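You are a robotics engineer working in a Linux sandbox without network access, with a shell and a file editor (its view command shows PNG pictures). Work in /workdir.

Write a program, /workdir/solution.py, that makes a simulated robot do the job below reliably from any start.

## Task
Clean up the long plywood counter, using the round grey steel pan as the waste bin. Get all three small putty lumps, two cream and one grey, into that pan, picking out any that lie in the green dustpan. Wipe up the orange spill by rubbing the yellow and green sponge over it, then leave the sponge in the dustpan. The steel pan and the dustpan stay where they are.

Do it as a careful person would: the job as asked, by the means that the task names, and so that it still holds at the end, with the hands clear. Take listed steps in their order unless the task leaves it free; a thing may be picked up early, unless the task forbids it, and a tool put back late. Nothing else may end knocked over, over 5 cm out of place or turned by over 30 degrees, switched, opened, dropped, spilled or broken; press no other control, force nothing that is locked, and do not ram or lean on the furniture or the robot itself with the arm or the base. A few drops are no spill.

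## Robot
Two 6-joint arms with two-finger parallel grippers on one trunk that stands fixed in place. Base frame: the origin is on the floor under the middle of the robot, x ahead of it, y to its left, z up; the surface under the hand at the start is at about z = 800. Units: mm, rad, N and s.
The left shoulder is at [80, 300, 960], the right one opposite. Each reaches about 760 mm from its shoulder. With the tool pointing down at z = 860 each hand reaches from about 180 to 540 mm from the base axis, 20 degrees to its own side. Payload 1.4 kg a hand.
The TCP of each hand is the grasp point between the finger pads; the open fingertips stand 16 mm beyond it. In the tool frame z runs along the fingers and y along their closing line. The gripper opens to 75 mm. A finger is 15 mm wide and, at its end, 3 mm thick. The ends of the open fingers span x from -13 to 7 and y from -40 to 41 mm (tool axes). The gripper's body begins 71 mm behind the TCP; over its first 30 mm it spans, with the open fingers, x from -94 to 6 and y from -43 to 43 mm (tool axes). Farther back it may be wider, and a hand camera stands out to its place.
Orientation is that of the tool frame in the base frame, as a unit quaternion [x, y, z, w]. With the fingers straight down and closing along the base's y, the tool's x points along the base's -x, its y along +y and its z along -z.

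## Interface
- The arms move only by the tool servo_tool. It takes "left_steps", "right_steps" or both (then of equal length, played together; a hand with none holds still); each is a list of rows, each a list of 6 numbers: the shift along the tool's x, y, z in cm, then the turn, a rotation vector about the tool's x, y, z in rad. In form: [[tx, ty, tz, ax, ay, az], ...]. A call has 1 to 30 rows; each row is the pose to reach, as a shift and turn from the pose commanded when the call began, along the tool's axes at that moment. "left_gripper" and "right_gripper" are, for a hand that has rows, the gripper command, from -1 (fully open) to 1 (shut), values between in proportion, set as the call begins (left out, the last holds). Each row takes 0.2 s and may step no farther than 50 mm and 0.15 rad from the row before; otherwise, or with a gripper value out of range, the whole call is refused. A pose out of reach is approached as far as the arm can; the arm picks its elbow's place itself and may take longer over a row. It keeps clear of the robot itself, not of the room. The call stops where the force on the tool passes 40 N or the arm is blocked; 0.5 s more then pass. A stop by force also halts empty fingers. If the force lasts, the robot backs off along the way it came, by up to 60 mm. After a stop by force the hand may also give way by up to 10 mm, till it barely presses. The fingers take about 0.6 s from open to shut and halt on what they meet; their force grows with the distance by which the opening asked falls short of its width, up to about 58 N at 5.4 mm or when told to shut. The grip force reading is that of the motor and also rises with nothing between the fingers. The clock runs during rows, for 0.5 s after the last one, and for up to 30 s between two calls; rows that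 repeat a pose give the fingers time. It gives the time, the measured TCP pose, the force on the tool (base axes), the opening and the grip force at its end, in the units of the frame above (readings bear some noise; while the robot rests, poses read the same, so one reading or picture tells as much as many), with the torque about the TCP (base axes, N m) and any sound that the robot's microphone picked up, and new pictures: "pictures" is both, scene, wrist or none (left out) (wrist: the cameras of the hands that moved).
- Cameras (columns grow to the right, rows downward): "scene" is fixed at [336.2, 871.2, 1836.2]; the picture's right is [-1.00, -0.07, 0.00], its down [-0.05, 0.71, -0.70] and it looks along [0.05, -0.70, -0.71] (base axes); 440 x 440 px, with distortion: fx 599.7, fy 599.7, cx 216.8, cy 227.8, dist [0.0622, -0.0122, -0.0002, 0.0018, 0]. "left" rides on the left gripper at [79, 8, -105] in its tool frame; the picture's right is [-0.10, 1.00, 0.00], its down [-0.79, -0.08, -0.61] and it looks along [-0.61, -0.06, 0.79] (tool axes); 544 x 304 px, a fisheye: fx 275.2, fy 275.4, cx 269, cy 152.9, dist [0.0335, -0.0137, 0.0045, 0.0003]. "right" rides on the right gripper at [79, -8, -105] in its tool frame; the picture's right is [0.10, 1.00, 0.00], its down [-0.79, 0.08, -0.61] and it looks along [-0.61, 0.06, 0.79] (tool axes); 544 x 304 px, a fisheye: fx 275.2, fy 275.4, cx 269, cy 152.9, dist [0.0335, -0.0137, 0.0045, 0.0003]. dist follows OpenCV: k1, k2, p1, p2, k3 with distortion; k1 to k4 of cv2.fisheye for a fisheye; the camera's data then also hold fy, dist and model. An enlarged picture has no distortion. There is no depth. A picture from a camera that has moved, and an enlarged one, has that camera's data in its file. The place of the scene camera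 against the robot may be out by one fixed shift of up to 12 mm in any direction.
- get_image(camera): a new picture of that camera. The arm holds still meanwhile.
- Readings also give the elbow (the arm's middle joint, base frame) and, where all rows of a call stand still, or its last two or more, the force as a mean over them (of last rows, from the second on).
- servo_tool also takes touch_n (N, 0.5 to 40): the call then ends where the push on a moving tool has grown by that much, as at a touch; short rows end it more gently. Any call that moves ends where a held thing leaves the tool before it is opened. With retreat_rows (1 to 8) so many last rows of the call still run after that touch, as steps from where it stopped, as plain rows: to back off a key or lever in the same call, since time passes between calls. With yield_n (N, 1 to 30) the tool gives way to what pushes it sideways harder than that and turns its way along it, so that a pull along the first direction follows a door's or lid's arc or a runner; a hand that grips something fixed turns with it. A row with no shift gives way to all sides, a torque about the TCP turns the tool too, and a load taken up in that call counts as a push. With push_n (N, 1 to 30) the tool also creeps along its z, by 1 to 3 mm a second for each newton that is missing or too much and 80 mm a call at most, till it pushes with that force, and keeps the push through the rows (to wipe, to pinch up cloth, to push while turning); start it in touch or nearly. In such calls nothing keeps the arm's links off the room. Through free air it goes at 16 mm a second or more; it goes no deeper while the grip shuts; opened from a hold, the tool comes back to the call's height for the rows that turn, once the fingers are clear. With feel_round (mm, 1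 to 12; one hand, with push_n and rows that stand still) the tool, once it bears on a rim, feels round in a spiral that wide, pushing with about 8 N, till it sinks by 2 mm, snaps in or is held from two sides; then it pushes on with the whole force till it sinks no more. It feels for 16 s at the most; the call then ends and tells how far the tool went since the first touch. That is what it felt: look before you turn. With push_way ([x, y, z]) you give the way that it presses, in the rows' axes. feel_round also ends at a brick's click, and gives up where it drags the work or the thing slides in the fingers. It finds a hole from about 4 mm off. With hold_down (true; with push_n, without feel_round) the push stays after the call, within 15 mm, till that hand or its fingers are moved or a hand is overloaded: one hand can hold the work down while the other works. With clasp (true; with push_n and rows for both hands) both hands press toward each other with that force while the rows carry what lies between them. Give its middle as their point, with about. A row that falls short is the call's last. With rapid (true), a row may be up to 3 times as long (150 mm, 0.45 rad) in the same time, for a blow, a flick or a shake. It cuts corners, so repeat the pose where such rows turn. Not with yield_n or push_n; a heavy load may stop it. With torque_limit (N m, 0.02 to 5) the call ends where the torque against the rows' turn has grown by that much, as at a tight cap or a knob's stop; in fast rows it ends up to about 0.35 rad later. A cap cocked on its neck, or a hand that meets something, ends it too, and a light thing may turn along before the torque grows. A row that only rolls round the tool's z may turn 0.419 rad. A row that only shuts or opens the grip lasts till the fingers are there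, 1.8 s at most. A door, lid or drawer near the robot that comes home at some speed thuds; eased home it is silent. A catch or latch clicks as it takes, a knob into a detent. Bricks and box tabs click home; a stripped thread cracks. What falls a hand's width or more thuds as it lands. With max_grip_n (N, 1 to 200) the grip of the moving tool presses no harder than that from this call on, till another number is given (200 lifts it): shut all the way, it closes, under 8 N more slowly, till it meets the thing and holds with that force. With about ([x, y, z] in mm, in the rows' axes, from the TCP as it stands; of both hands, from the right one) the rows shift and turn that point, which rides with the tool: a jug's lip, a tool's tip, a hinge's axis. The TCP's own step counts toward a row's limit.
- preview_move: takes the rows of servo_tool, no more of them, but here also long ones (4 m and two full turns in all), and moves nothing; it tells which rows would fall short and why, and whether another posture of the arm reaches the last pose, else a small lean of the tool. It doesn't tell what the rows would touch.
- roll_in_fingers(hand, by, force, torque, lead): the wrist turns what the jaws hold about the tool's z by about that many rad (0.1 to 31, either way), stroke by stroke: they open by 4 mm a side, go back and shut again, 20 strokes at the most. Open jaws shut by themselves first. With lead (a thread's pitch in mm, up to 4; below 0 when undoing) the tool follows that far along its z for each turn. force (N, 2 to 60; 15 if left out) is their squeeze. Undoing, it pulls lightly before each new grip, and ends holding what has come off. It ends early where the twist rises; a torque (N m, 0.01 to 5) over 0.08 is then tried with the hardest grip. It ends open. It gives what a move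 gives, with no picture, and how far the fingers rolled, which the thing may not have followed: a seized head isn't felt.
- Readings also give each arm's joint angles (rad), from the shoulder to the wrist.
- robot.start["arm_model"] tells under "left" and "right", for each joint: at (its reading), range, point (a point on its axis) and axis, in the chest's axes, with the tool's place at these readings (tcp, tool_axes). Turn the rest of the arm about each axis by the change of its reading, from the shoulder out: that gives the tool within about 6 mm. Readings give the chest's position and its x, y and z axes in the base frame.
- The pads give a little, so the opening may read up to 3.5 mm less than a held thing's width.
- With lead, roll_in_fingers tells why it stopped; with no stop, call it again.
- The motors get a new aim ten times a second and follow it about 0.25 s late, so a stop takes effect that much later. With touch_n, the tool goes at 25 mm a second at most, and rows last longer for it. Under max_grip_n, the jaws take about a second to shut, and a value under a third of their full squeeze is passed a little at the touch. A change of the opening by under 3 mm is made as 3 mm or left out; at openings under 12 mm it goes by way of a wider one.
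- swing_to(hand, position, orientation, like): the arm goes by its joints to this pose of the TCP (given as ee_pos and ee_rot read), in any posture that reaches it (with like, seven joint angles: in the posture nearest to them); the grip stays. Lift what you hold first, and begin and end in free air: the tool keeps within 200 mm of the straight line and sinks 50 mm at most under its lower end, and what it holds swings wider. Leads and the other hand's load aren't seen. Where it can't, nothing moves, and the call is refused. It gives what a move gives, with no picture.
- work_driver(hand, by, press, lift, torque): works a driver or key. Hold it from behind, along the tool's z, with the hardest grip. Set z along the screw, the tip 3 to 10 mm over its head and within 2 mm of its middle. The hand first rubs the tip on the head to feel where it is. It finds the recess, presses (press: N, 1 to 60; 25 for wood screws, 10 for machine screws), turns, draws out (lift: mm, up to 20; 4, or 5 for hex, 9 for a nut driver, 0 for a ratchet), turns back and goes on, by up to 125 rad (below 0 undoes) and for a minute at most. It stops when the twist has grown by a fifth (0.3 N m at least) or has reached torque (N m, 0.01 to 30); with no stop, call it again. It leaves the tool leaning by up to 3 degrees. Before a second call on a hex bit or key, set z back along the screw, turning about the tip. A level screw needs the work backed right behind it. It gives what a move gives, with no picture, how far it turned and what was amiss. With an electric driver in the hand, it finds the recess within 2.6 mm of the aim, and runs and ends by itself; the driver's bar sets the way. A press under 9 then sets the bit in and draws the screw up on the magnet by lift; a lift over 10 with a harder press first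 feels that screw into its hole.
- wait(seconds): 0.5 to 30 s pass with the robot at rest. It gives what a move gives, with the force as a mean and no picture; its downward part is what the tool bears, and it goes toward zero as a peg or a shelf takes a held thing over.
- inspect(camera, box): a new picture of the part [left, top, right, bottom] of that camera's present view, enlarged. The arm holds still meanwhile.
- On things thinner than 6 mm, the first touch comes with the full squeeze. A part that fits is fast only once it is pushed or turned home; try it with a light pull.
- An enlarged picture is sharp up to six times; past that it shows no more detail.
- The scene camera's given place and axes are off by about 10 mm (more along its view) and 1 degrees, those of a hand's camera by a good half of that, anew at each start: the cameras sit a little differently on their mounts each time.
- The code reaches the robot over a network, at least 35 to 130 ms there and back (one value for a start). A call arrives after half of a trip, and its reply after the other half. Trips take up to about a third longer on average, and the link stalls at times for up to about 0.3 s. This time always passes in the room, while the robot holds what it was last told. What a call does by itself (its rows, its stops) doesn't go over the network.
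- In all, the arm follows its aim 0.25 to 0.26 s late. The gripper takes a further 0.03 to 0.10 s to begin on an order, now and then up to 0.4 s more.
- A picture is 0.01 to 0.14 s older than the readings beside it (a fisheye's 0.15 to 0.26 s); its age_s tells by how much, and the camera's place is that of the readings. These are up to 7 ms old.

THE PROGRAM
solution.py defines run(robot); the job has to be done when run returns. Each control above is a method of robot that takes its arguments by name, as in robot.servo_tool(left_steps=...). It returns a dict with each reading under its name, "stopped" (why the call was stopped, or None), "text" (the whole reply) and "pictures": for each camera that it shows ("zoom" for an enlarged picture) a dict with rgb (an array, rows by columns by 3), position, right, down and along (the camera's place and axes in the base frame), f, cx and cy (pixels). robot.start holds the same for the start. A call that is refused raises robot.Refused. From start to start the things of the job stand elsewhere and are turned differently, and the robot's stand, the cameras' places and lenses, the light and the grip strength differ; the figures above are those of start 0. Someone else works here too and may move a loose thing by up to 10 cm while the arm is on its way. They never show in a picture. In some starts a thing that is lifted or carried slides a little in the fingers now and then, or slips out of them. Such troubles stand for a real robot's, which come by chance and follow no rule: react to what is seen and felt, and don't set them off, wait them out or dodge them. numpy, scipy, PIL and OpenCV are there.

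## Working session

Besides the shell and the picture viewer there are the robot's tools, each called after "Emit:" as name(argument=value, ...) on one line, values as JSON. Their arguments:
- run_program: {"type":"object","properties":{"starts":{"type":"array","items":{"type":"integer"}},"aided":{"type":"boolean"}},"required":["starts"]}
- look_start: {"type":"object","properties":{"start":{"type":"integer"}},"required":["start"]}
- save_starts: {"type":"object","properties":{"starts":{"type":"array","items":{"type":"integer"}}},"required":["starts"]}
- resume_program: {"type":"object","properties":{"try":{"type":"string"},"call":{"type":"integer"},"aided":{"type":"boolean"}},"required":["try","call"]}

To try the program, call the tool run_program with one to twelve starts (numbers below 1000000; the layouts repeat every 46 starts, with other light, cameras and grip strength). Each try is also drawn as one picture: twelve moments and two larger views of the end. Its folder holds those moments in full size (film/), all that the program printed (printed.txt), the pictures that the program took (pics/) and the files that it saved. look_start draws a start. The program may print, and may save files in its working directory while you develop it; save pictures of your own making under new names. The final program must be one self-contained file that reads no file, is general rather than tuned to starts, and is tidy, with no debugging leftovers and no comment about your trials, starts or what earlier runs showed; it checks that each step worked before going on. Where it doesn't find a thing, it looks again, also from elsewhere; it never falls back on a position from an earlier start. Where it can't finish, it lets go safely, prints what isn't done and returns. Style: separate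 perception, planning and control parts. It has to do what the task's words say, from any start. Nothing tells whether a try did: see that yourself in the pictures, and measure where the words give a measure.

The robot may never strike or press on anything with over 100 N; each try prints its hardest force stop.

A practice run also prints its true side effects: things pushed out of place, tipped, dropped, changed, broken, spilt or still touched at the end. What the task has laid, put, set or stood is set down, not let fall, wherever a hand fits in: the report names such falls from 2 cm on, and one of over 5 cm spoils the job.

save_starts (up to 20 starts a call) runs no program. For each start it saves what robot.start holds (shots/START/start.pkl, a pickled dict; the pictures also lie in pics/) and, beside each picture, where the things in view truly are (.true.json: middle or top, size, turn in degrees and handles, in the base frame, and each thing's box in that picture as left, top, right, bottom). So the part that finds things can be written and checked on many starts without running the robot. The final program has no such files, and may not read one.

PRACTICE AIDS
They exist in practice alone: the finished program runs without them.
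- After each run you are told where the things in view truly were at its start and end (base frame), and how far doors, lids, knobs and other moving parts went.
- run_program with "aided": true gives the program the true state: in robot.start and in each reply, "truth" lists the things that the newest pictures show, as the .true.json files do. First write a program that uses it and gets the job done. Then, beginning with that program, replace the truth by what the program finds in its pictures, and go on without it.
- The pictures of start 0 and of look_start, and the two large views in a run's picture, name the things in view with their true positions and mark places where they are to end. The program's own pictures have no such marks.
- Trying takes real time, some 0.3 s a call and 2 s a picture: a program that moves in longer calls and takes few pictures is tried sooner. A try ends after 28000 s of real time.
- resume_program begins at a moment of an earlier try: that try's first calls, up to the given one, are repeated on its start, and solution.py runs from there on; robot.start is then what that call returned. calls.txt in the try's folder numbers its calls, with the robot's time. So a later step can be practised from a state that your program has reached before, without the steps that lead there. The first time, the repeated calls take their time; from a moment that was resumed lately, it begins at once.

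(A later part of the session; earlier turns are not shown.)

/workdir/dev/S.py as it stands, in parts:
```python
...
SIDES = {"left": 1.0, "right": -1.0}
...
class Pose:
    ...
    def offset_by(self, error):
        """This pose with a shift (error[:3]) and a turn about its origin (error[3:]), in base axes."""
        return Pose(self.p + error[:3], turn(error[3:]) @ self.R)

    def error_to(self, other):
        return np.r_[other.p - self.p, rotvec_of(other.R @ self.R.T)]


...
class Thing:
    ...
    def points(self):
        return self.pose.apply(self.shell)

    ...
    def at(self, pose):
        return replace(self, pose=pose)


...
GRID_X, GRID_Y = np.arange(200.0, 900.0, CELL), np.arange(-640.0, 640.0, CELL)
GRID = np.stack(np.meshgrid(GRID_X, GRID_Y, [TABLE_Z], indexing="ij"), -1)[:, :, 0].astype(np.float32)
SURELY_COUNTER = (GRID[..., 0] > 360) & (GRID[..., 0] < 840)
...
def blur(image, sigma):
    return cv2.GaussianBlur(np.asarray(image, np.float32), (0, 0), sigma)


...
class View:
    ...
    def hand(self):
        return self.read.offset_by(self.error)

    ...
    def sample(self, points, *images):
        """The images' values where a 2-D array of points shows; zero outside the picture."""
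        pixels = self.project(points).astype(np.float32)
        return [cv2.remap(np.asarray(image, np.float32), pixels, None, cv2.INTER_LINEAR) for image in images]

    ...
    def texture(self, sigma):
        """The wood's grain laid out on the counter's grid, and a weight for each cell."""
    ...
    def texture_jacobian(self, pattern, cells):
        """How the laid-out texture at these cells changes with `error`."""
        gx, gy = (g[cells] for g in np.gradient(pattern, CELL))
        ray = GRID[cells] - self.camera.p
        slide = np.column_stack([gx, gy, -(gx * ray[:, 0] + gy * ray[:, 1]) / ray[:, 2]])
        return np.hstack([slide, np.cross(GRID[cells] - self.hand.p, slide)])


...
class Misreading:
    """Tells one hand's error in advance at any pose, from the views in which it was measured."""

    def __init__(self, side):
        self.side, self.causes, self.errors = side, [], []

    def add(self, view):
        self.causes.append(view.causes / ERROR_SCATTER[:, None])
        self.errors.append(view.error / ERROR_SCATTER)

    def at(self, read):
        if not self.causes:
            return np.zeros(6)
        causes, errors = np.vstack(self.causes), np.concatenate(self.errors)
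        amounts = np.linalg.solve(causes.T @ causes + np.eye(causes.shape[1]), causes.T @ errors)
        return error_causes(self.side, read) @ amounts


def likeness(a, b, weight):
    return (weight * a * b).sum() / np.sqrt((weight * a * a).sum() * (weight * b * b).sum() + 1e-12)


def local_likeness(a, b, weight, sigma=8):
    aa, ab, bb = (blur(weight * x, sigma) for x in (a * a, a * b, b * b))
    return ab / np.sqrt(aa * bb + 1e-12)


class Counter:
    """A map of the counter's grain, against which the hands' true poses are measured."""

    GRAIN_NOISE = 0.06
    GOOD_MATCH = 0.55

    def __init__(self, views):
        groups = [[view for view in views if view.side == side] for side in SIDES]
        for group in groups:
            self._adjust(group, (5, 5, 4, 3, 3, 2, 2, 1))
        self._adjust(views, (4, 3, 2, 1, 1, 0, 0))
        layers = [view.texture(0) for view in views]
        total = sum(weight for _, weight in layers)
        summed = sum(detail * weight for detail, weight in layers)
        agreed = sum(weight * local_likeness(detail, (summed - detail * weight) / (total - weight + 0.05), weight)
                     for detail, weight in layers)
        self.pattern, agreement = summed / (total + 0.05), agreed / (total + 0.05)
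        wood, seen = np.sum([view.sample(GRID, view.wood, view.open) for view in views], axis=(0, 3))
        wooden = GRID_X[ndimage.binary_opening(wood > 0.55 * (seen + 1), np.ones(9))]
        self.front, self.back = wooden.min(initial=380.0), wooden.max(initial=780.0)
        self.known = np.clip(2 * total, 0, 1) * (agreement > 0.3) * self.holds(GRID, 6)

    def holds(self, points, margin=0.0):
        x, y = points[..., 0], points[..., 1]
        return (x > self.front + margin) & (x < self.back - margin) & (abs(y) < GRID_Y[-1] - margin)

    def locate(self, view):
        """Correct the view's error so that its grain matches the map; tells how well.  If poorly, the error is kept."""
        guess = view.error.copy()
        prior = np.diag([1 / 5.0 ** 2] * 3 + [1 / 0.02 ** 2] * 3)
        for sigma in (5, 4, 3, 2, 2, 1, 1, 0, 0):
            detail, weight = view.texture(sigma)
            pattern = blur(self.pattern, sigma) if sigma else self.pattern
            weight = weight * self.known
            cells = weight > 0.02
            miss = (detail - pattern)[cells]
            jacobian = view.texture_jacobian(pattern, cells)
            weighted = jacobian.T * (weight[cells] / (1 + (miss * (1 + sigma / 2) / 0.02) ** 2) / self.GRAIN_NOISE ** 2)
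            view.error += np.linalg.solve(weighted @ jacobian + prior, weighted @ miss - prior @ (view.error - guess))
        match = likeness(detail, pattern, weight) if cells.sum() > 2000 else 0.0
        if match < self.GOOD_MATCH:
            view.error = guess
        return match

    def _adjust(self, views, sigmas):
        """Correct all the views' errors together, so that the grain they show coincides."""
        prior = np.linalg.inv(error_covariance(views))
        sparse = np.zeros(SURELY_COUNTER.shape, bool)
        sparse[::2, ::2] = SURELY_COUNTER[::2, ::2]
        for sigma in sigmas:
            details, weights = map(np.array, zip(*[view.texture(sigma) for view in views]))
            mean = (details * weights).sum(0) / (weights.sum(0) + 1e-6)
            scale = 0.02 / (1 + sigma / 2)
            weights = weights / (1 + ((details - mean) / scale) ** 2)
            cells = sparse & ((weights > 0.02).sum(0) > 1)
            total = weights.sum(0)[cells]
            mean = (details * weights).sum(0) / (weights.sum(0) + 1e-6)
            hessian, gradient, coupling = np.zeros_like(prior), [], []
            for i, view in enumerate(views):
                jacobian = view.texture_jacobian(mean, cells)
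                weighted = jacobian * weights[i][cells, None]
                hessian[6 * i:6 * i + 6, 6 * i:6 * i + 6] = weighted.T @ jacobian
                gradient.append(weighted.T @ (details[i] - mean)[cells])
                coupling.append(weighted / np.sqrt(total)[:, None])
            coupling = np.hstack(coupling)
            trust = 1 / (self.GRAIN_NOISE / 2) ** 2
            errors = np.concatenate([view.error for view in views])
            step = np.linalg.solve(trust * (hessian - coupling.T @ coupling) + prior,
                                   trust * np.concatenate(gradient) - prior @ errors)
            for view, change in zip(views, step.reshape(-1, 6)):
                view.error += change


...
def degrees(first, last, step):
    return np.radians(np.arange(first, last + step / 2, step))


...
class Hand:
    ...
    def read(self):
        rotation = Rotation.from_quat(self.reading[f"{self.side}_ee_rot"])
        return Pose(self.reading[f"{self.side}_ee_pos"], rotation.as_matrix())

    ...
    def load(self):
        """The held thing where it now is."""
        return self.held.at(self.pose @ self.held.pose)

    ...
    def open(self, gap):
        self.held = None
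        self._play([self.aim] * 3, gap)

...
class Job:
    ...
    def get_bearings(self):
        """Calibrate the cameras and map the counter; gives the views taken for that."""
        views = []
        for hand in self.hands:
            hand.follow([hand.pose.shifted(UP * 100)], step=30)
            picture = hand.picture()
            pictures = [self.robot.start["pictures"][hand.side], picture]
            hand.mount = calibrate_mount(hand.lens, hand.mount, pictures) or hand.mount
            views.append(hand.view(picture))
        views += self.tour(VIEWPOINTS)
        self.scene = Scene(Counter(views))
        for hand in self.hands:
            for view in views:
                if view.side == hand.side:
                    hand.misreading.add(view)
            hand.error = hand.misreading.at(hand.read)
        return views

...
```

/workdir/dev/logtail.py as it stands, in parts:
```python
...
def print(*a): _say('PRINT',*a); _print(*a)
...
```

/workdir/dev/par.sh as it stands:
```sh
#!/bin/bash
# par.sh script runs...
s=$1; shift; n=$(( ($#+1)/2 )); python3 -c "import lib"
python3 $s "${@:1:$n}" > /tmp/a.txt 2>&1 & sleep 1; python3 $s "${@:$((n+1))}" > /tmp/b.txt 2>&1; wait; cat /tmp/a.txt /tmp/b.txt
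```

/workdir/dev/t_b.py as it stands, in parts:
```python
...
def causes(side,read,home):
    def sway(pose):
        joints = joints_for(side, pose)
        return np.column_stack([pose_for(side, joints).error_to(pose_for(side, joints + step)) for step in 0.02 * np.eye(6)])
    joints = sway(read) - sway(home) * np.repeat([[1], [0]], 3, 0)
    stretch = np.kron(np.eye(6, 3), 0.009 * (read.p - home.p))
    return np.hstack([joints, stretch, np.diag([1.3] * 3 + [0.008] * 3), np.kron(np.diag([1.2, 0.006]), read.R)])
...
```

```bash
cd /workdir; rm -rf /tmp/src_bak_040; cp -r src /tmp/src_bak_040; python3 - <<'EOF'
p='src/b_vision.py'; s=open(p).read()
a=s.index('class Counter:'); b=s.index('    def _adjust(self')
new='''class Counter:
    """A map of the counter's grain, against which the hands' true poses are measured."""

    GRAIN_NOISE = 0.06
    GOOD_MATCH, SURE_MATCH = 0.55, 0.8

    def __init__(self, views):
        for side in SIDES:
            self._adjust([view for view in views if view.side == side], (5, 5, 4, 3, 3, 2, 2, 1))
        self._adjust(views, (4, 3, 2, 1, 1, 0, 0))
        matches = self._draw(views)
        ranked, trusted = [views[i] for i in np.argsort(matches)[::-1]], (matches > self.SURE_MATCH - 0.05).sum()
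        if len(views) / 2 <= trusted < len(views):
            self._take_in(ranked[:trusted], ranked[trusted:])

    def holds(self, points, margin=0.0):
        x, y = points[..., 0], points[..., 1]
        return (x > self.front + margin) & (x < self.back - margin) & (abs(y) < GRID_Y[-1] - margin)

    def locate(self, view):
        """Correct the view's error so that its grain matches the map; tells how well.  If poorly, the error is kept."""
        guess, best, found = view.error, -1.0, None
        for rise in (0, -10, 10, -18, 18):
            view.error = guess + [0, 0, rise, 0, 0, 0]
            match = self._align(view, guess)
            if match > best + 0.03:
                best, found = match, view.error
            if best > self.SURE_MATCH:
                break
        view.error = found if best >= self.GOOD_MATCH else guess
        return best

    def _align(self, view, guess):
        """Slide the view to the nearest match with the map, held lightly to the guess; tells how good that is."""
        prior = np.diag([1 / 5.0 ** 2] * 3 + [1 / 0.02 ** 2] * 3)
        for sigma in (5, 5, 4, 4, 3, 3, 2, 2, 1, 1, 0, 0):
            detail, weight = view.texture(sigma)
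            pattern = blur(self.pattern, sigma) if sigma else self.pattern
            weight = weight * self.known
            cells = weight > 0.02
            miss = (detail - pattern)[cells]
            jacobian = view.texture_jacobian(pattern, cells)
            weighted = jacobian.T * (weight[cells] / (1 + (miss * (1 + sigma / 2) / 0.02) ** 2) / self.GRAIN_NOISE ** 2)
            view.error += np.linalg.solve(weighted @ jacobian + prior, weighted @ miss - prior @ (view.error - guess))
        return likeness(detail, pattern, weight) if cells.sum() > 2000 else 0.0

    def _draw(self, views):
        """Draw the map from the views; tells how well each of them matches the others."""
        details, weights = map(np.array, zip(*[view.texture(0) for view in views]))
        summed, total = (details * weights).sum(0), weights.sum(0)
        layers = list(zip(details, (summed - details * weights) / (total - weights + 0.05), weights))
        agreement = sum(weight * local_likeness(detail, rest, weight) for detail, rest, weight in layers) / (total + 0.05)
        wood, seen = np.sum([view.sample(GRID, view.wood, view.open) for view in views], axis=(0, 3))
        wooden = GRID_X[ndimage.binary_opening(wood > 0.55 * (seen + 1), np.ones(9))]
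        self.front, self.back = wooden.min(initial=380.0), wooden.max(initial=780.0)
        self.pattern = summed / (total + 0.05)
        self.known = np.clip(2 * total, 0, 1) * (agreement > 0.3) * self.holds(GRID, 6)
        return np.array([likeness(detail, rest, weight * np.clip(2 * (total - weight), 0, 1) * SURELY_COUNTER)
                         for detail, rest, weight in layers])

    def _take_in(self, placed, strays):
        """Place the views that match poorly anew, one by one, against the map of those that are placed."""
        self._adjust(placed, (3, 2, 1))
        for stray in strays:
            self._draw(placed)
            stray.error = Misreading(stray.side, placed).at(stray.read)
            if self.locate(stray) >= self.GOOD_MATCH:
                placed.append(stray)
        self._adjust(placed, (2, 1, 1, 0, 0))
        self._draw(placed)

'''
s=s[:a]+new+s[b:]
s=s.replace('''    def __init__(self, side):
        self.side, self.causes, self.errors = side, [], []
''','''    def __init__(self, side, views=()):
        self.side, self.causes, self.errors = side, [], []
        for view in views:
            if view.side == side:
                self.add(view)
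''')
open(p,'w').write(s)
p='src/f_job.py'; s=open(p).read()
s=s.replace('''            for view in views:
                if view.side == hand.side:
                    hand.misreading.add(view)
''','''            hand.misreading = Misreading(hand.side, views)
''')
open(p,'w').write(s)
EOF
cd dev; cat > t_c.py <<'EOF'
from data import *
import S
def loo(V):
    L=[v.texture(0) for v in V]; T=sum(w for _,w in L); Sm=sum(d*w for d,w in L)
    return [likeness(d,(Sm-d*w)/(T-w+0.05),w*np.clip(2*(T-w),0,1)*SURELY_COUNTER) for d,w in L]
_l=Counter.locate; LOG=[]
def l(c,v): m=_l(c,v); LOG.append(f'{V.index(v)}:{m:.2f}'); return m
Counter.locate=l
for run in sys.argv[1:]:
    V=load(run)[:14]; old=loo(V); E=[v.error.copy() for v in V]; LOG.clear()
    for v in V: v.error=np.zeros(6)
    t=time.time(); C=Counter(V); t=time.time()-t; new=loo(V); D=np.array([v.error-e for v,e in zip(V,E)])
    print(run.split('/')[-1].ljust(16),f'min {min(old):.2f}->{min(new):.2f} mean {np.mean(old):.2f}->{np.mean(new):.2f}',f'{t:.0f}s',f'change {abs(D[:,:3]).max():.1f} mm {np.degrees(abs(D[:,3:]).max()):.1f} deg',*LOG,flush=True)
EOF
time ./par.sh t_c.py ../runs/{040_start28930,024_start318,022_start233,031_start352,033_start366,030_start339,040_start478,031_start340}
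```

```text
040_start28930   min -0.23->0.73 mean 0.72->0.89 22s change 5.3 mm 2.3 deg 10:0.77 9:0.64 8:0.88 1:0.92
024_start318     min -0.20->0.77 mean 0.73->0.90 22s change 9.9 mm 2.1 deg 10:0.80 9:0.69 8:0.91 1:0.94
022_start233     min 0.08->0.75 mean 0.78->0.87 21s change 4.1 mm 1.6 deg 10:0.78 8:0.91 9:0.74 1:0.92
031_start352     min 0.60->0.83 mean 0.83->0.86 12s change 4.5 mm 1.5 deg 9:0.81 8:0.93
033_start366     min 0.69->0.87 mean 0.87->0.90 16s change 2.6 mm 2.0 deg 9:0.86
030_start339     min 0.72->0.72 mean 0.87->0.87 19s change 0.0 mm 0.0 deg 9:0.73
040_start478     min 0.79->0.79 mean 0.87->0.87 11s change 0.1 mm 0.0 deg
031_start340     min 0.73->0.73 mean 0.82->0.82 17s change 0.1 mm 0.0 deg 13:0.89 8:0.87
real	1m26.198s
user	2m37.364s
sys	0m1.381s
```

```bash
cd /workdir/dev; cat >> t_c.py <<'EOF'
    E=[v.error.copy() for v in V]
    for k in range(2): C._adjust(V,(4,3,3,2,2,1,1,0,0))
    n2=loo(V); D=np.array([v.error-e for v,e in zip(V,E)])
    print('      more:',f'min {min(n2):.2f} mean {np.mean(n2):.2f}',f'change {abs(D[:,:3]).max():.1f} mm {np.degrees(abs(D[:,3:]).max()):.1f} deg', '***' if min(n2)>min(new)+0.02 or np.degrees(abs(D[:,3:]).max())>0.4 else '',flush=True)
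EOF
R=$(ls ../runs/0[234]*/views.pkl | xargs -n1 dirname | grep -v "031_start340\|033_start355\|036_start355\|030_start315"); (time ./par.sh t_c.py $R) > /tmp/c.txt 2>&1; cat /tmp/c.txt | paste - - | cut -c1-220
```

```text
Still running in the background as job /tmp/bash_jobs.1000/fe60198357a2 (pid 13614).
```

```bash
cat /tmp/c.txt | paste - - | cut -c1-220
```

```text
021_start255     min 0.86->0.86 mean 0.91->0.91 10s change 0.1 mm 0.0 deg	      more: min 0.86 mean 0.91 change 0.0 mm 0.0 deg 
022_start230     min 0.90->0.90 mean 0.93->0.93 10s change 0.1 mm 0.0 deg	      more: min 0.90 mean 0.93 change 0.0 mm 0.0 deg 
022_start231     min 0.81->0.81 mean 0.89->0.89 8s change 0.3 mm 0.1 deg	      more: min 0.81 mean 0.89 change 0.0 mm 0.0 deg 
022_start232     min 0.83->0.83 mean 0.89->0.89 10s change 0.1 mm 0.0 deg	      more: min 0.83 mean 0.89 change 0.1 mm 0.0 deg 
022_start233     min 0.08->0.75 mean 0.78->0.87 22s change 4.1 mm 1.6 deg 10:0.78 8:0.91 9:0.74 1:0.92	      more: min 0.76 mean 0.87 change 0.1 mm 0.0 deg 
022_start234     min 0.85->0.85 mean 0.90->0.90 10s change 0.1 mm 0.0 deg	      more: min 0.85 mean 0.90 change 0.1 mm 0.0 deg 
023_start236     min 0.81->0.81 mean 0.90->0.90 10s change 0.1 mm 0.1 deg	      more: min 0.81 mean 0.90 change 0.0 mm 0.0 deg 
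023_start237     min 0.80->0.80 mean 0.87->0.87 14s change 0.3 mm 0.0 deg	      more: min 0.80 mean 0.87 change 0.1 mm 0.0 deg 
023_start249     min 0.78->0.78 mean 0.88->0.88 10s change 0.2 mm 0.1 deg	      more: min 0.78 mean 0.88 change 0.0 mm 0.0 deg 
023_start257     min 0.77->0.77 mean 0.90->0.90 9s change 0.1 mm 0.0 deg	      more: min 0.77 mean 0.90 change 0.1 mm 0.0 deg 
023_start266     min 0.86->0.86 mean 0.92->0.92 11s change 0.1 mm 0.0 deg	      more: min 0.86 mean 0.92 change 0.0 mm 0.0 deg 
024_start295     min 0.74->0.74 mean 0.84->0.84 17s change 0.1 mm 0.0 deg 13:0.89	      more: min 0.74 mean 0.84 change 0.0 mm 0.0 deg 
024_start303     min 0.78->0.78 mean 0.91->0.91 12s change 0.1 mm 0.0 deg	      more: min 0.78 mean 0.91 change 0.1 mm 0.0 deg 
024_start308     min 0.83->0.83 mean 0.92->0.92 10s change 0.0 mm 0.0 deg	      more: min 0.83 mean 0.92 change 0.0 mm 0.0 deg 
024_start314     min 0.86->0.86 mean 0.91->0.91 11s change 0.0 mm 0.0 deg	      more: min 0.86 mean 0.91 change 0.0 mm 0.0 deg 
024_start315     min 0.77->0.77 mean 0.90->0.90 13s change 0.0 mm 0.0 deg	      more: min 0.77 mean 0.90 change 0.0 mm 0.0 deg 
024_start317     min 0.84->0.84 mean 0.91->0.91 10s change 0.0 mm 0.0 deg	      more: min 0.84 mean 0.91 change 0.0 mm 0.0 deg 
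024_start318     min -0.20->0.77 mean 0.73->0.90 20s change 9.9 mm 2.1 deg 10:0.80 9:0.69 8:0.91 1:0.94	      more: min 0.77 mean 0.90 change 0.0 mm 0.0 deg 
030_start330     min 0.81->0.81 mean 0.86->0.86 10s change 0.1 mm 0.0 deg	      more: min 0.81 mean 0.86 change 0.1 mm 0.0 deg 
030_start333     min 0.81->0.81 mean 0.91->0.91 11s change 0.1 mm 0.0 deg	      more: min 0.81 mean 0.91 change 0.0 mm 0.0 deg 
030_start339     min 0.72->0.72 mean 0.87->0.87 18s change 0.0 mm 0.0 deg 9:0.73	      more: min 0.72 mean 0.87 change 0.0 mm 0.0 deg 
030_start340     min 0.73->0.72 mean 0.83->0.82 23s change 0.1 mm 0.0 deg 9:0.72 8:0.86	      more: min 0.73 mean 0.83 change 0.1 mm 0.0 deg 
030_start342     min 0.83->0.83 mean 0.87->0.87 11s change 0.1 mm 0.0 deg	      more: min 0.83 mean 0.87 change 0.1 mm 0.0 deg 
030_start343     min 0.88->0.88 mean 0.91->0.91 9s change 0.0 mm 0.0 deg	      more: min 0.88 mean 0.91 change 0.0 mm 0.0 deg 
031_start350     min 0.76->0.76 mean 0.85->0.85 7s change 0.1 mm 0.0 deg	      more: min 0.76 mean 0.85 change 0.0 mm 0.0 deg 
031_start352     min 0.60->0.83 mean 0.83->0.86 17s change 4.5 mm 1.5 deg 9:0.81 8:0.93	      more: min 0.83 mean 0.86 change 0.0 mm 0.0 deg 
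031_start353     min 0.87->0.87 mean 0.92->0.92 9s change 0.0 mm 0.0 deg	      more: min 0.87 mean 0.92 change 0.0 mm 0.0 deg 
031_start355     min 0.77->0.77 mean 0.87->0.87 8s change 0.0 mm 0.0 deg	      more: min 0.77 mean 0.87 change 0.0 mm 0.0 deg 
031_start357     min 0.81->0.81 mean 0.89->0.89 10s change 0.0 mm 0.0 deg	      more: min 0.81 mean 0.89 change 0.0 mm 0.0 deg 
031_start359     min 0.78->0.78 mean 0.89->0.89 8s change 0.1 mm 0.0 deg	      more: min 0.78 mean 0.89 change 0.1 mm 0.0 deg 
033_start324     min 0.80->0.80 mean 0.90->0.90 9s change 0.1 mm 0.0 deg	      more: min 0.80 mean 0.90 change 0.0 mm 0.0 deg 
033_start354     min 0.85->0.85 mean 0.92->0.92 10s change 0.0 mm 0.0 deg	      more: min 0.85 mean 0.92 change 0.0 mm 0.0 deg 
033_start362     min 0.86->0.86 mean 0.92->0.92 11s change 0.0 mm 0.0 deg	      more: min 0.86 mean 0.92 change 0.0 mm 0.0 deg 
033_start366     min 0.69->0.87 mean 0.87->0.90 18s change 2.6 mm 2.0 deg 9:0.86	      more: min 0.87 mean 0.90 change 0.0 mm 0.0 deg 
033_start367     min 0.84->0.84 mean 0.90->0.90 10s change 0.0 mm 0.0 deg	      more: min 0.84 mean 0.90 change 0.1 mm 0.0 deg 
033_start376     min 0.83->0.83 mean 0.88->0.88 11s change 0.1 mm 0.0 deg	      more: min 0.83 mean 0.88 change 0.1 mm 0.0 deg 
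036_start414     min 0.88->0.88 mean 0.91->0.91 9s change 0.0 mm 0.0 deg	      more: min 0.88 mean 0.91 change 0.0 mm 0.0 deg 
036_start419     min 0.85->0.85 mean 0.92->0.92 9s change 0.1 mm 0.0 deg	      more: min 0.85 mean 0.92 change 0.0 mm 0.0 deg 
036_start426     min 0.87->0.87 mean 0.92->0.92 10s change 0.0 mm 0.0 deg	      more: min 0.87 mean 0.92 change 0.0 mm 0.0 deg 
036_start433     min 0.75->0.75 mean 0.85->0.85 18s change 0.1 mm 0.0 deg 13:0.89	      more: min 0.75 mean 0.85 change 0.0 mm 0.0 deg 
036_start450     min 0.84->0.84 mean 0.90->0.90 12s change 0.0 mm 0.0 deg	      more: min 0.84 mean 0.90 change 0.0 mm 0.0 deg 
036_start453     min 0.82->0.82 mean 0.90->0.90 10s change 0.0 mm 0.0 deg	      more: min 0.82 mean 0.90 change 0.0 mm 0.0 deg 
040_start28930   min -0.23->0.73 mean 0.72->0.89 21s change 5.3 mm 2.3 deg 10:0.77 9:0.64 8:0.88 1:0.92	      more: min 0.73 mean 0.89 change 0.0 mm 0.0 deg 
040_start298488  min 0.87->0.87 mean 0.92->0.92 11s change 0.0 mm 0.0 deg	      more: min 0.87 mean 0.92 change 0.0 mm 0.0 deg 
040_start461     min 0.83->0.83 mean 0.90->0.90 9s change 0.0 mm 0.0 deg	      more: min 0.83 mean 0.90 change 0.0 mm 0.0 deg 
040_start462     min 0.79->0.79 mean 0.88->0.88 8s change 0.1 mm 0.0 deg	      more: min 0.79 mean 0.88 change 0.0 mm 0.0 deg 
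040_start468     min 0.80->0.80 mean 0.85->0.85 10s change 0.1 mm 0.0 deg	      more: min 0.80 mean 0.85 change 0.1 mm 0.0 deg 
040_start477     min 0.87->0.87 mean 0.91->0.91 11s change 0.1 mm 0.0 deg	      more: min 0.87 mean 0.91 change 0.1 mm 0.0 deg 
040_start478     min 0.79->0.79 mean 0.87->0.87 10s change 0.1 mm 0.0 deg	      more: min 0.79 mean 0.87 change 0.0 mm 0.0 deg 
	real	10m20.356s
user	19m41.629s	sys	0m8.449s
```

```bash
cd /workdir/dev; cat > t_mc.py <<'EOF'
from data import *
import S,os
def loo(V):
    L=[v.texture(0) for v in V]; T=sum(w for _,w in L); Sm=sum(d*w for d,w in L)
    return [likeness(d,(Sm-d*w)/(T-w+0.05),w*np.clip(2*(T-w),0,1)*SURELY_COUNTER) for d,w in L]
_l=Counter.locate; LOG=[]
def l(c,v): m=_l(c,v); LOG.append(f'{V.index(v)}:{m:.2f}'); return m
Counter.locate=l
K=float(os.environ.get('K',1.2))
for arg in sys.argv[1:]:
    run,seed=arg.split(':'); V=load(run)[:14]; rng=np.random.default_rng(int(seed)); TRUE=[v.hand for v in V]; old=loo(V)
    amounts={h:K*rng.normal(size=V[0].causes.shape[1]) for h in SIDES}; E=[]
    for v in V:
        e=v.causes@amounts[v.side]; E.append(e); v.read=v.hand.offset_by(-e); v.error=np.zeros(6)
    LOG.clear(); t=time.time(); C=Counter(V); t=time.time()-t; new=loo(V); D=np.array([v.hand.error_to(p) for v,p in zip(V,TRUE)])
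    print(arg.split('/')[-1].ljust(20),'rot',np.degrees(E[2][3:]),np.degrees(E[8][3:]),f'min {min(old):.2f}->{min(new):.2f} mean {np.mean(old):.2f}->{np.mean(new):.2f}',f'{t:.0f}s',f'dz {abs(D[:,2]).max():.1f} tilt {np.degrees(abs(D[:,3:5]).max()):.1f}',*LOG,'***' if min(new)<min(old)-0.05 else '',flush=True)
    if min(new)<min(old)-0.05: print('      ',' '.join(f'{x:.2f}' for x in new))
EOF
A=""; i=0; for r in 023_start236 023_start257 024_start317 030_start333 030_start339 040_start478 036_start433 040_start468 031_start359 024_start295 036_start419 040_start461; do for k in 1 2 3; do i=$((i+1)); A="$A ../runs/$r:$i"; done; done; echo $A > mc.txt; time ./par.sh t_mc.py $A
```

```text
023_start236:1       rot [ 1.9 -1.  -0.2] [-0.7  4.  -0.1] min 0.81->0.81 mean 0.90->0.90 11s dz 1.7 tilt 0.3 
023_start236:2       rot [ 3.3 -4.5 -1.9] [ 0.8 -3.3 -3.6] min 0.81->0.80 mean 0.90->0.90 12s dz 1.7 tilt 0.2 
023_start236:3       rot [ 0.3 -3.7  2.4] [-0.2  0.9 -1.4] min 0.81->0.80 mean 0.90->0.90 10s dz 3.7 tilt 0.4 
023_start257:4       rot [-3.3  1.5 -1.1] [-0.3 -2.9  0.9] min 0.77->0.77 mean 0.90->0.90 10s dz 1.2 tilt 0.2 
023_start257:5       rot [ 1.2 -1.3 -1.1] [ 0.2 -3.  -1. ] min 0.77->0.77 mean 0.90->0.90 11s dz 2.5 tilt 0.1 
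023_start257:6       rot [ 2.  -1.1 -1.2] [ 1.1  2.4 -2. ] min 0.77->0.77 mean 0.90->0.90 10s dz 2.8 tilt 0.3 
024_start317:7       rot [-1.4 -2.   1.4] [-1.2 -1.4  0.4] min 0.84->0.84 mean 0.91->0.91 11s dz 2.3 tilt 0.2 
024_start317:8       rot [-3.1 -4.8 -1.6] [-3.2 -1.2  1.7] min 0.84->0.84 mean 0.91->0.91 20s dz 1.3 tilt 0.2 9:0.80 8:0.95 1:0.96 
024_start317:9       rot [ 1.4 -0.2 -1.1] [-1.6 -0.2  2.8] min 0.84->0.84 mean 0.91->0.91 10s dz 1.2 tilt 0.2 
030_start333:10      rot [-0.2 -2.3 -2. ] [-1.9  2.1  0.8] min 0.81->0.81 mean 0.91->0.91 11s dz 3.0 tilt 0.3 
030_start333:11      rot [0.1 2.8 0.5] [-1.2 -1.4 -0.7] min 0.81->0.81 mean 0.91->0.91 11s dz 1.7 tilt 0.1 
030_start333:12      rot [2.2 3.8 2. ] [-0.6  0.3 -1. ] min 0.81->0.81 mean 0.91->0.91 11s dz 1.3 tilt 0.2 
030_start339:13      rot [ 2.9 -2.1  3. ] [ 0.3 -0.   1.4] min 0.72->0.71 mean 0.87->0.86 22s dz 2.3 tilt 0.4 8:0.70 10:0.83 9:0.66 13:0.88 11:0.81 
030_start339:14      rot [-1.2 -7.8 -0. ] [-0.3  1.3 -0.6] min 0.72->0.72 mean 0.87->0.87 19s dz 2.0 tilt 0.1 9:0.73 
030_start339:15      rot [ 0.6 -1.7 -4. ] [-0.5 -2.9 -0.7] min 0.72->0.72 mean 0.87->0.87 19s dz 1.5 tilt 0.1 9:0.73 
040_start478:16      rot [ 1.   4.4 -1.7] [-0.9  0.6 -0.6] min 0.79->0.80 mean 0.87->0.87 10s dz 3.1 tilt 0.3 
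040_start478:17      rot [-2.1 -2.3  3.2] [-1.1 -8.7  0.1] min 0.79->0.81 mean 0.87->0.88 23s dz 2.3 tilt 0.3 12:0.73 6:0.88 8:0.72 11:0.75 13:0.85 
040_start478:18      rot [ 2.8 -1.7 -2. ] [ 0.9 -0.9  1.1] min 0.79->0.80 mean 0.87->0.87 11s dz 1.4 tilt 0.3 
036_start433:19      rot [1.3 1.3 1.6] [-0.8 -1.7 -0.7] min 0.75->0.76 mean 0.85->0.85 10s dz 2.0 tilt 0.2 
036_start433:20      rot [-0.9  2.9 -0. ] [-0.8 -2.7 -1.1] min 0.75->0.75 mean 0.85->0.85 18s dz 2.3 tilt 0.7 13:0.88 
036_start433:21      rot [-0.7  3.   1.9] [-1.7  0.2  4.4] min 0.75->0.76 mean 0.85->0.85 9s dz 4.1 tilt 0.4 
040_start468:22      rot [ 2.2 -4.6 -0.6] [-0.2  0.8 -0.6] min 0.80->0.80 mean 0.85->0.86 11s dz 1.6 tilt 0.2 
040_start468:23      rot [ 1.5 -2.7  2.9] [-1.3  1.4  0.1] min 0.80->0.79 mean 0.85->0.85 18s dz 2.4 tilt 0.1 13:0.94 
040_start468:24      rot [-0.8 -0.6  1.8] [ 1.3 -0.4 -5.2] min 0.80->0.79 mean 0.85->0.85 10s dz 1.5 tilt 0.3 
031_start359:25      rot [ 0.2 -4.1  0. ] [ 2.5 -1.5 -2.3] min 0.78->0.78 mean 0.89->0.89 11s dz 2.0 tilt 0.2 
031_start359:26      rot [ 0.4  0.  -2.2] [-0.1  6.  -1.6] min 0.78->0.78 mean 0.89->0.89 15s dz 3.7 tilt 0.2 13:0.95 
031_start359:27      rot [1.1 0.8 2.7] [ 1.5 -2.6 -0.6] min 0.78->0.78 mean 0.89->0.89 11s dz 1.5 tilt 0.3 
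024_start295:28      rot [ 1.5 -0.1 -2.1] [0.3 3.2 1.8] min 0.74->0.75 mean 0.84->0.84 15s dz 0.9 tilt 0.3 13:0.89 
024_start295:29      rot [ 0.4 -1.   0.8] [1.1 4.7 4.7] min 0.74->0.75 mean 0.84->0.84 21s dz 2.6 tilt 0.5 9:0.73 11:0.82 13:0.89 
024_start295:30      rot [-0.3 -1.4 -0.7] [-0.7 -2.5  2. ] min 0.74->0.75 mean 0.84->0.84 15s dz 1.2 tilt 0.2 13:0.89 
036_start419:31      rot [ 1.  -0.9 -0.7] [-1.5  0.4  0.3] min 0.85->0.85 mean 0.92->0.92 10s dz 1.8 tilt 0.1 
036_start419:32      rot [-1.1  1.   4.2] [0.8 4.5 1. ] min 0.85->0.85 mean 0.92->0.91 20s dz 2.4 tilt 0.2 13:0.93 11:0.91 
036_start419:33      rot [-2.3 -0.5 -0.3] [1.3 2.5 1. ] min 0.85->0.85 mean 0.92->0.92 11s dz 1.6 tilt 0.1 
040_start461:34      rot [1.  2.4 0.1] [-0.6  1.1  0.5] min 0.83->0.83 mean 0.90->0.90 10s dz 2.4 tilt 0.2 
040_start461:35      rot [ 2.1  2.6 -2.9] [ 0.3  1.6 -2. ] min 0.83->0.83 mean 0.90->0.90 16s dz 1.4 tilt 0.2 13:0.89 11:0.88 
040_start461:36      rot [ 2.2 -1.  -2.4] [ 1.3  1.4 -1.8] min 0.83->0.83 mean 0.90->0.90 10s dz 1.4 tilt 0.2 
real	4m38.523s
user	8m47.455s
sys	0m4.585s
```

```bash
cd /workdir/dev; K=1.9 ./par.sh t_mc.py $(cut -d' ' -f1-36 mc.txt | tr ' ' '\n' | awk 'NR%3!=0' | sed 's/$/0/') | cut -c1-200
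```

```text
023_start236:10      rot [-0.3 -3.6 -3.2] [-3.   3.4  1.2] min 0.81->0.81 mean 0.90->0.87 9s dz 5.4 tilt 0.5 
023_start236:20      rot [-1.4  4.5 -0. ] [-1.3 -4.3 -1.7] min 0.81->0.80 mean 0.90->0.90 17s dz 3.0 tilt 0.7 11:0.88 13:0.94 
023_start257:40      rot [-1.1 -2.7  1.3] [ 2.6 -0.   4.8] min 0.77->0.77 mean 0.90->0.90 9s dz 3.7 tilt 0.3 
023_start257:50      rot [ 4.2 -3.6  0.5] [-0.9  1.5 -4.2] min 0.77->0.77 mean 0.90->0.90 9s dz 3.6 tilt 0.3 
024_start317:70      rot [2.1 0.4 2.5] [-2.3 -1.8  6.1] min 0.84->0.84 mean 0.91->0.91 21s dz 2.7 tilt 0.2 11:0.92 10:0.86 9:0.78 1:0.92 8:0.94 
024_start317:80      rot [-4.3 -3.7 -4.7] [-0.2 -1.4  0.7] min 0.84->0.83 mean 0.91->0.91 16s dz 3.0 tilt 0.3 11:0.90 13:0.96 
030_start333:100     rot [-3.3  1.2 -6.6] [-2.2  1.2  0.2] min 0.81->0.80 mean 0.91->0.90 10s dz 3.7 tilt 0.5 
030_start333:110     rot [-2.8  2.4 -1. ] [-3.2  8.1  0.1] min 0.81->0.76 mean 0.91->0.89 22s dz 4.4 tilt 2.0 8:0.78 10:0.69 9:0.70 13:0.89 11:0.90 ***
       0.94 0.91 0.95 0.91 0.94 0.85 0.93 0.93 0.90 0.79 0.80 0.90 0.76 0.95
030_start339:130     rot [ 0.5 -0.1 -1.7] [-0.9 -2.8 -5.7] min 0.72->0.72 mean 0.87->0.87 19s dz 3.0 tilt 0.4 9:0.73 
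030_start339:140     rot [-5.1  7.1 -4.8] [3.1 1.9 0.6] min 0.72->0.72 mean 0.87->0.87 17s dz 4.1 tilt 0.4 9:0.73 
040_start478:160     rot [-1.9  0.5  1.9] [1.7 3.9 2.9] min 0.79->0.74 mean 0.87->0.86 23s dz 4.0 tilt 1.0 12:0.62 11:0.75 13:0.76 
040_start478:170     rot [ 2.6  9.3 -3.5] [-2.7 -8.2  3.3] min 0.79->0.03 mean 0.87->0.61 18s dz 15.3 tilt 6.1 7:0.93 10:0.54 8:0.36 5:0.88 11:0.15 12:0.44 13:0.12 ***
       0.85 0.64 0.88 0.89 0.88 0.72 0.78 0.77 0.47 0.64 0.44 0.17 0.41 0.03
036_start433:190     rot [-2.  -1.8 -0.5] [-1.3  4.3  3. ] min 0.75->0.76 mean 0.85->0.85 19s dz 4.6 tilt 0.4 12:0.72 11:0.82 13:0.85 
036_start433:200     rot [ 2.6 -0.5 -2. ] [2.2 5.6 4.7] min 0.75->0.76 mean 0.85->0.85 12s dz 2.3 tilt 0.3 
040_start468:220     rot [ 2.7 -0.3 -0.5] [-3.7 -3.4 -0.7] min 0.80->0.80 mean 0.85->0.85 10s dz 1.9 tilt 0.4 
040_start468:230     rot [-1.9 -0.4  2.1] [ 0.2 -4.6 -1.2] min 0.80->0.81 mean 0.85->0.86 12s dz 1.0 tilt 0.2 
031_start359:250     rot [ 2.6 -6.5 -4.8] [-0.5 -3.3  3.1] min 0.78->0.60 mean 0.89->0.87 23s dz 2.5 tilt 1.4 7:0.89 10:0.72 12:0.63 13:0.71 11:0.82 ***
       0.94 0.87 0.95 0.91 0.92 0.89 0.91 0.92 0.83 0.60 0.81 0.86 0.84 0.91
031_start359:260     rot [-2.5  7.1 -2.7] [-2.7  2.9  3. ] min 0.78->0.77 mean 0.89->0.89 21s dz 4.0 tilt 0.3 10:0.82 8:0.92 9:0.77 
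024_start295:280     rot [-1.4  2.6  3.8] [ 0.  -3.1 -1.5] min 0.74->0.75 mean 0.84->0.84 9s dz 4.5 tilt 0.5 
024_start295:290     rot [2.  1.9 1.9] [0.6 8.1 2.7] min 0.74->0.11 mean 0.84->0.69 10s dz 12.3 tilt 2.6 ***
       0.90 0.66 0.90 0.86 0.87 0.75 0.72 0.88 0.70 0.66 0.66 0.48 0.51 0.11
036_start419:310     rot [-0.9 -1.2 -3.9] [ 0.6  4.  -0.6] min 0.85->0.85 mean 0.92->0.92 10s dz 4.2 tilt 0.3 
036_start419:320     rot [1.2 6.3 5.5] [-0.   1.2  0. ] min 0.85->0.83 mean 0.92->0.90 10s dz 4.0 tilt 0.6 
040_start461:340     rot [-3.5  2.7  5.4] [ 1.  -0.3  0.2] min 0.83->0.83 mean 0.90->0.90 10s dz 4.2 tilt 0.3 
040_start461:350     rot [ 3.2  1.  -3. ] [ 0.1  1.7 -0.6] min 0.83->0.83 mean 0.90->0.90 14s dz 3.6 tilt 0.2 
```

```bash
cd /workdir/dev; cat > t_rl.py <<'EOF'
from data import *
for run in sys.argv[1:]:
    V=load(run); OLD=[v.error.copy() for v in V]
    for v in V[:14]: v.error=np.zeros(6)
    C=Counter(V[:14]); MR={h:Misreading(h,V[:14]) for h in SIDES}
    M={int(m[1]):float(m[2]) for m in re.finditer(r'look #(\d+) (-?[\d.]+)',open(run+'/trace.txt').read())}
    ms=[];ts=[];ds=[]
    for v,o in list(zip(V,OLD))[14:]:
        g=v.error=MR[v.side].at(v.read); t=time.time(); m=C.locate(v); ts.append(time.time()-t); ms.append(m)
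        if m>=C.GOOD_MATCH: MR[v.side].add(v)
        d=v.error-g; ds.append(d)
        if m<0.65 or np.linalg.norm(d[:3])>6: print('  ',v.call,v.side[0],v.read.p,'held' if v.held else '',f'run {M.get(v.call,9):.2f} now {m:.2f}','vs guess',d[:3],np.degrees(d[3:]),'vs run',(v.error-o)[:3],flush=True)
    print(run,len(ms),f'median match {np.median(ms):.2f} time {np.mean(ts):.2f} max {max(ts):.2f}','rms',np.sqrt(np.mean(np.square(ds),0))[:3],flush=True)
EOF
time ./par.sh t_rl.py ../runs/040_* ../runs/036_* ../runs/024_start318 ../runs/022_start233
```

```text
   65 l [626.6 -39.7 909.3] held run 0.21 now 0.22 vs guess [0. 0. 0.] [0. 0. 0.] vs run [-0.1  0.6 -1.6]
   411 r [ 528.  -141.3  899.2] held run 0.68 now 0.70 vs guess [-1.7  6.1 -0.1] [-0.4 -0.1 -0.2] vs run [-0.6  2.9 -2.5]
   414 r [ 455.  -206.1  903.5] held run 0.49 now 0.64 vs guess [-0.5  2.   0.9] [-0.   0.1  0.1] vs run [-1.2  4.  -0. ]
   438 r [ 544.3 -318.6  825.3]  run 0.26 now 0.29 vs guess [0. 0. 0.] [0. 0. 0.] vs run [-3.3  6.9 -2.5]
   479 r [ 460.1 -357.7  989. ]  run 0.50 now 0.65 vs guess [-0.2  0.2  1.2] [0.2 0.3 0.1] vs run [-0.7  2.3 -0.3]
../runs/040_start28930 101 median match 0.89 time 0.49 max 1.94 rms [0.7 1.1 0.5]
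   120 r [609.4  66.  919.9] held run 0.55 now 0.55 vs guess [-0.7  0.5 -0.2] [-0.5  0.2 -0. ] vs run [ 0.   0.1 -0. ]
../runs/040_start298488 45 median match 0.86 time 0.56 max 1.75 rms [0.8 1.2 0.7]
   85 l [569.1 171.6 847.6]  run 0.60 now 0.61 vs guess [ 0.2 -3.5 -0. ] [0.1 0.  0. ] vs run [ 0.1 -0.1 -0.3]
   235 r [ 504.1 -277.3  830.5]  run 0.59 now 0.57 vs guess [ 1.3  0.1 -0.1] [-0.2 -0.4  0.2] vs run [ 0.1 -0.3 -0.2]
../runs/040_start461 45 median match 0.86 time 0.56 max 1.74 rms [1.1 1.3 1. ]
   234 r [ 492.7 -268.5  833.5]  run 0.53 now 0.58 vs guess [ 0.   1.1 -0. ] [ 0.1 -0.   0.1] vs run [-2.5  0.2 -0.6]
   248 r [ 484.9 -268.   877. ]  run 0.62 now 0.62 vs guess [ 2.1 -0.4 -1.1] [-0.1  0.1 -0.3] vs run [-0.3 -0.7 -0.1]
../runs/040_start462 45 median match 0.85 time 0.69 max 1.95 rms [1.1 1.2 0.9]
../runs/040_start468 45 median match 0.84 time 0.72 max 1.89 rms [1.  1.2 0.7]
../runs/040_start477 45 median match 0.85 time 0.59 max 1.74 rms [1.2 1.2 1. ]
   101 l [569.8 -80.3 913.8] held run 0.12 now 0.13 vs guess [0. 0. 0.] [0. 0. 0.] vs run [ 0.   0.  -0.2]
../runs/040_start478 45 median match 0.86 time 0.53 max 1.71 rms [0.9 1.7 0.7]
   137 r [498.3  59.3 900. ] held run 0.62 now 0.62 vs guess [ 0.4 -0.2 -1.1] [-0.3  0.6  0.4] vs run [ 0.1 -0.1 -0. ]
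   250 r [ 450.  -226.5  831.2]  run 0.57 now 0.57 vs guess [ 0.9 -0.5 -0.6] [-0.1 -0.6  0.1] vs run [ 0.3  0.1 -0.1]
../runs/036_start355 46 median match 0.86 time 0.58 max 1.73 rms [0.8 1.4 0.8]
   225 r [464.3 -57.3 863.5] held run 0.28 now 0.81 vs guess [-9.7 -3.  -9.5] [-1.1  1.6  0.1] vs run [ -9.9  -3.3 -10.8]
   268 r [ 563.9 -268.5  826.5]  run 0.50 now 0.50 vs guess [0. 0. 0.] [0. 0. 0.] vs run [ 1.6  0.5 -0.9]
../runs/036_start414 51 median match 0.87 time 0.48 max 1.53 rms [1.8 1.4 1.6]
   235 r [ 566.3 -217.4  828.5]  run 0.58 now 0.58 vs guess [-0.3 -0.3  0.1] [ 0.1 -0.3 -0. ] vs run [ 0.5 -0.7  0.1]
../runs/036_start419 45 median match 0.88 time 0.62 max 1.80 rms [1.1 1.3 0.8]
   101 l [616.1  17.8 910.4] held run 0.32 now 0.32 vs guess [0. 0. 0.] [0. 0. 0.] vs run [-0.   0.1 -0. ]
   218 r [ 474.9 -159.6  902.1] held run 0.64 now 0.64 vs guess [-0.7  0.1  1.3] [-0.2  0.1  0.1] vs run [-0.  0. -0.]
../runs/036_start426 49 median match 0.87 time 0.59 max 1.58 rms [0.9 1.2 0.7]
   229 r [ 468.5 -224.   830.4]  run 0.61 now 0.61 vs guess [ 1.  -2.  -0.1] [-0.3 -0.2  0.3] vs run [ 0.4  0.1 -0.2]
../runs/036_start433 45 median match 0.87 time 0.58 max 1.82 rms [1.1 1.2 0.8]
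   65 l [657.6   6.5 907.9] held run 0.62 now 0.62 vs guess [-1.1 -1.3 -1.9] [ 0.1  0.5 -0.5] vs run [0.1 0.  0.1]
   98 l [657.1   7.5 913.6] held run 0.62 now 0.61 vs guess [-0.5  0.7 -2.3] [-0.2 -0.1 -0.6] vs run [ 0.2  0.1 -0.1]
../runs/036_start450 45 median match 0.86 time 0.70 max 2.01 rms [1.1 1.2 1.1]
   99 l [631.1  32.1 899.7] held run 0.50 now 0.54 vs guess [0. 0. 0.] [0. 0. 0.] vs run [ 0.1 -0.1 -0.3]
   181 r [474.1 -46.8 883.2]  run 0.79 now 0.79 vs guess [ 6.6 -2.8  2.6] [-0.5  1.4  0.5] vs run [ 0.1 -0.   0. ]
   243 r [ 562.  -259.6  835.4]  run 0.57 now 0.57 vs guess [0.1 1.  0.3] [0.2 0.3 0.1] vs run [ 0.1 -0.2  0.1]
../runs/036_start453 47 median match 0.86 time 0.73 max 2.20 rms [1.6 1.4 1. ]
   63 l [624.1 -49.3 914. ] held run 0.04 now 0.30 vs guess [0. 0. 0.] [0. 0. 0.] vs run [-0.6 -0.6 -1.3]
../runs/024_start318 44 median match 0.86 time 0.65 max 2.00 rms [1.5 1.8 0.8]
   247 r [ 461.4 -358.4  991.9]  run 0.58 now 0.65 vs guess [0.  1.  0.4] [0.2 0.2 0.1] vs run [ 0.9  2.1 -1.9]
../runs/022_start233 43 median match 0.85 time 0.73 max 1.89 rms [0.8 1.1 0.7]
real	5m42.397s
user	11m2.410s
sys	0m2.071s
```

```bash
cd /workdir/dev; grep -n -B6 -A8 "look #225" ../runs/036_start414/trace.txt | cut -c1-200; python3 - <<'EOF'
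from data import *
run='../runs/036_start414'
L=pickle.load(open(run+'/log.pkl','rb'))
for i in range(221,228):
    n,k,r=L[i]; print(i,n,r.get('t'),r.get('right_ee_pos'),r.get('right_contact_force'),r.get('right_joint angles'),{c:(np.round(p['position'],1),p.get('age_s')) for c,p in r.get('pictures',{}).items()})
EOF
```

```text
150-follow #218 t470 r [489.6  49.  818.2] lag [ 0.9  4.7 -5.7] gap 32.8 miss [ 0.9  4.7 -5.7]
151-follow #219 t471 r [500.6  59.6 833.5] lag [-20.1  -5.9 -21. ] gap 33.0 miss [-20.1  -5.9 -21. ]
152-follow #220 t475 r [491.7  43.9 830.4] lag [-11.2   9.8 -17.9] gap 32.8 miss [-11.2   9.8 -17.9]
153-follow #221 t479 r [490.3  43.3 830.4] lag [ -9.8  10.4 -17.9] gap 33.0 miss [ -9.8  10.4 -17.9]
154-follow #222 t481 r [477.4  45.7 849.4] lag [ 3.1  8.  17.1] gap 32.8 miss [ 3.1  8.  17.1]
155-travel #223 t483 r [464.5 -46.8 870.3] lag [-3.5 -5.6 -0.3] gap 32.8 err [-6.8  6.2  5.4] [ 2.8 -3.5  2. ]
156:  look #225 0.28 [-6.8  6.2  5.4] [ 2.8 -3.5  2. ]
157-travel #226 t487 r [409.1  54.9 902.5] lag [-0.1  1.7  7.5] gap 32.8 err [-9.7 10.   7.2] [ 3.1 -2.4  2. ]
158-  look #228 0.82 [-8.1  9.7  4.8] [ 3.  -2.   1.9]
159-SPILL #228 10 [464.  14.]
160-travel #229 t490 r [464.9  44.4 864. ] lag [ 1.6 -0.8 -7.5] gap 32.8 err [-8.8  7.7  8.3] [ 2.7 -2.9  2.1]
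161-  look #231 0.81 [-8.9  9.3  6.3] [ 2.7 -2.6  2.3]
162-follow #232 t493 r [469.3  47.8 824.8] lag [ -2.8  -4.1 -15.3] gap 33.0 miss [ -2.8  -4.1 -15.3]
163-follow #233 t497 r [473.9  32.3 824.8] lag [ -7.4  11.4 -15.3] gap 33.0 miss [ -7.4  11.4 -15.3]
164-follow #234 t501 r [475.4  33.7 824.7] lag [ -8.9  10.  -15.2] gap 33.0 miss [ -8.9  10.  -15.2]
221 servo_tool 478.9 [499.9, 38.4, 819.2] [-3.8, -5.8, 3.1] [0.688, 1.15, 0.0, 0.691, 0.988, 1.843, 0.686] {}
222 servo_tool 480.8 [487.0, 40.8, 838.2] [6.5, 5.4, -1.3] [0.7, 1.274, 0.0, 0.36, 1.264, 1.824, 0.695] {}
223 servo_tool 483.4 [471.3, -53.0, 864.9] [-5.1, -1.6, -2.5] [0.529, 0.929, 0.0, 0.915, 1.159, 1.676, 0.55] {}
224 wait 484.5 [464.3, -57.3, 863.5] [-9.9, -4.6, -2.7] [0.529, 0.93, 0.0, 0.922, 1.187, 1.676, 0.55] {}
225 get_image None None None None {'right': (array([371.9, -58.9, 956.1]), 0.153)}
226 servo_tool 486.9 [418.8, 44.9, 895.3] [10.6, 9.3, 1.5] [0.796, 0.88, 0.0, 0.888, 1.157, 1.843, 0.785] {}
227 wait 488.0 [418.9, 45.2, 895.5] [3.8, 3.5, 1.1] [0.796, 0.88, 0.0, 0.89, 1.155, 1.843, 0.785] {}
```

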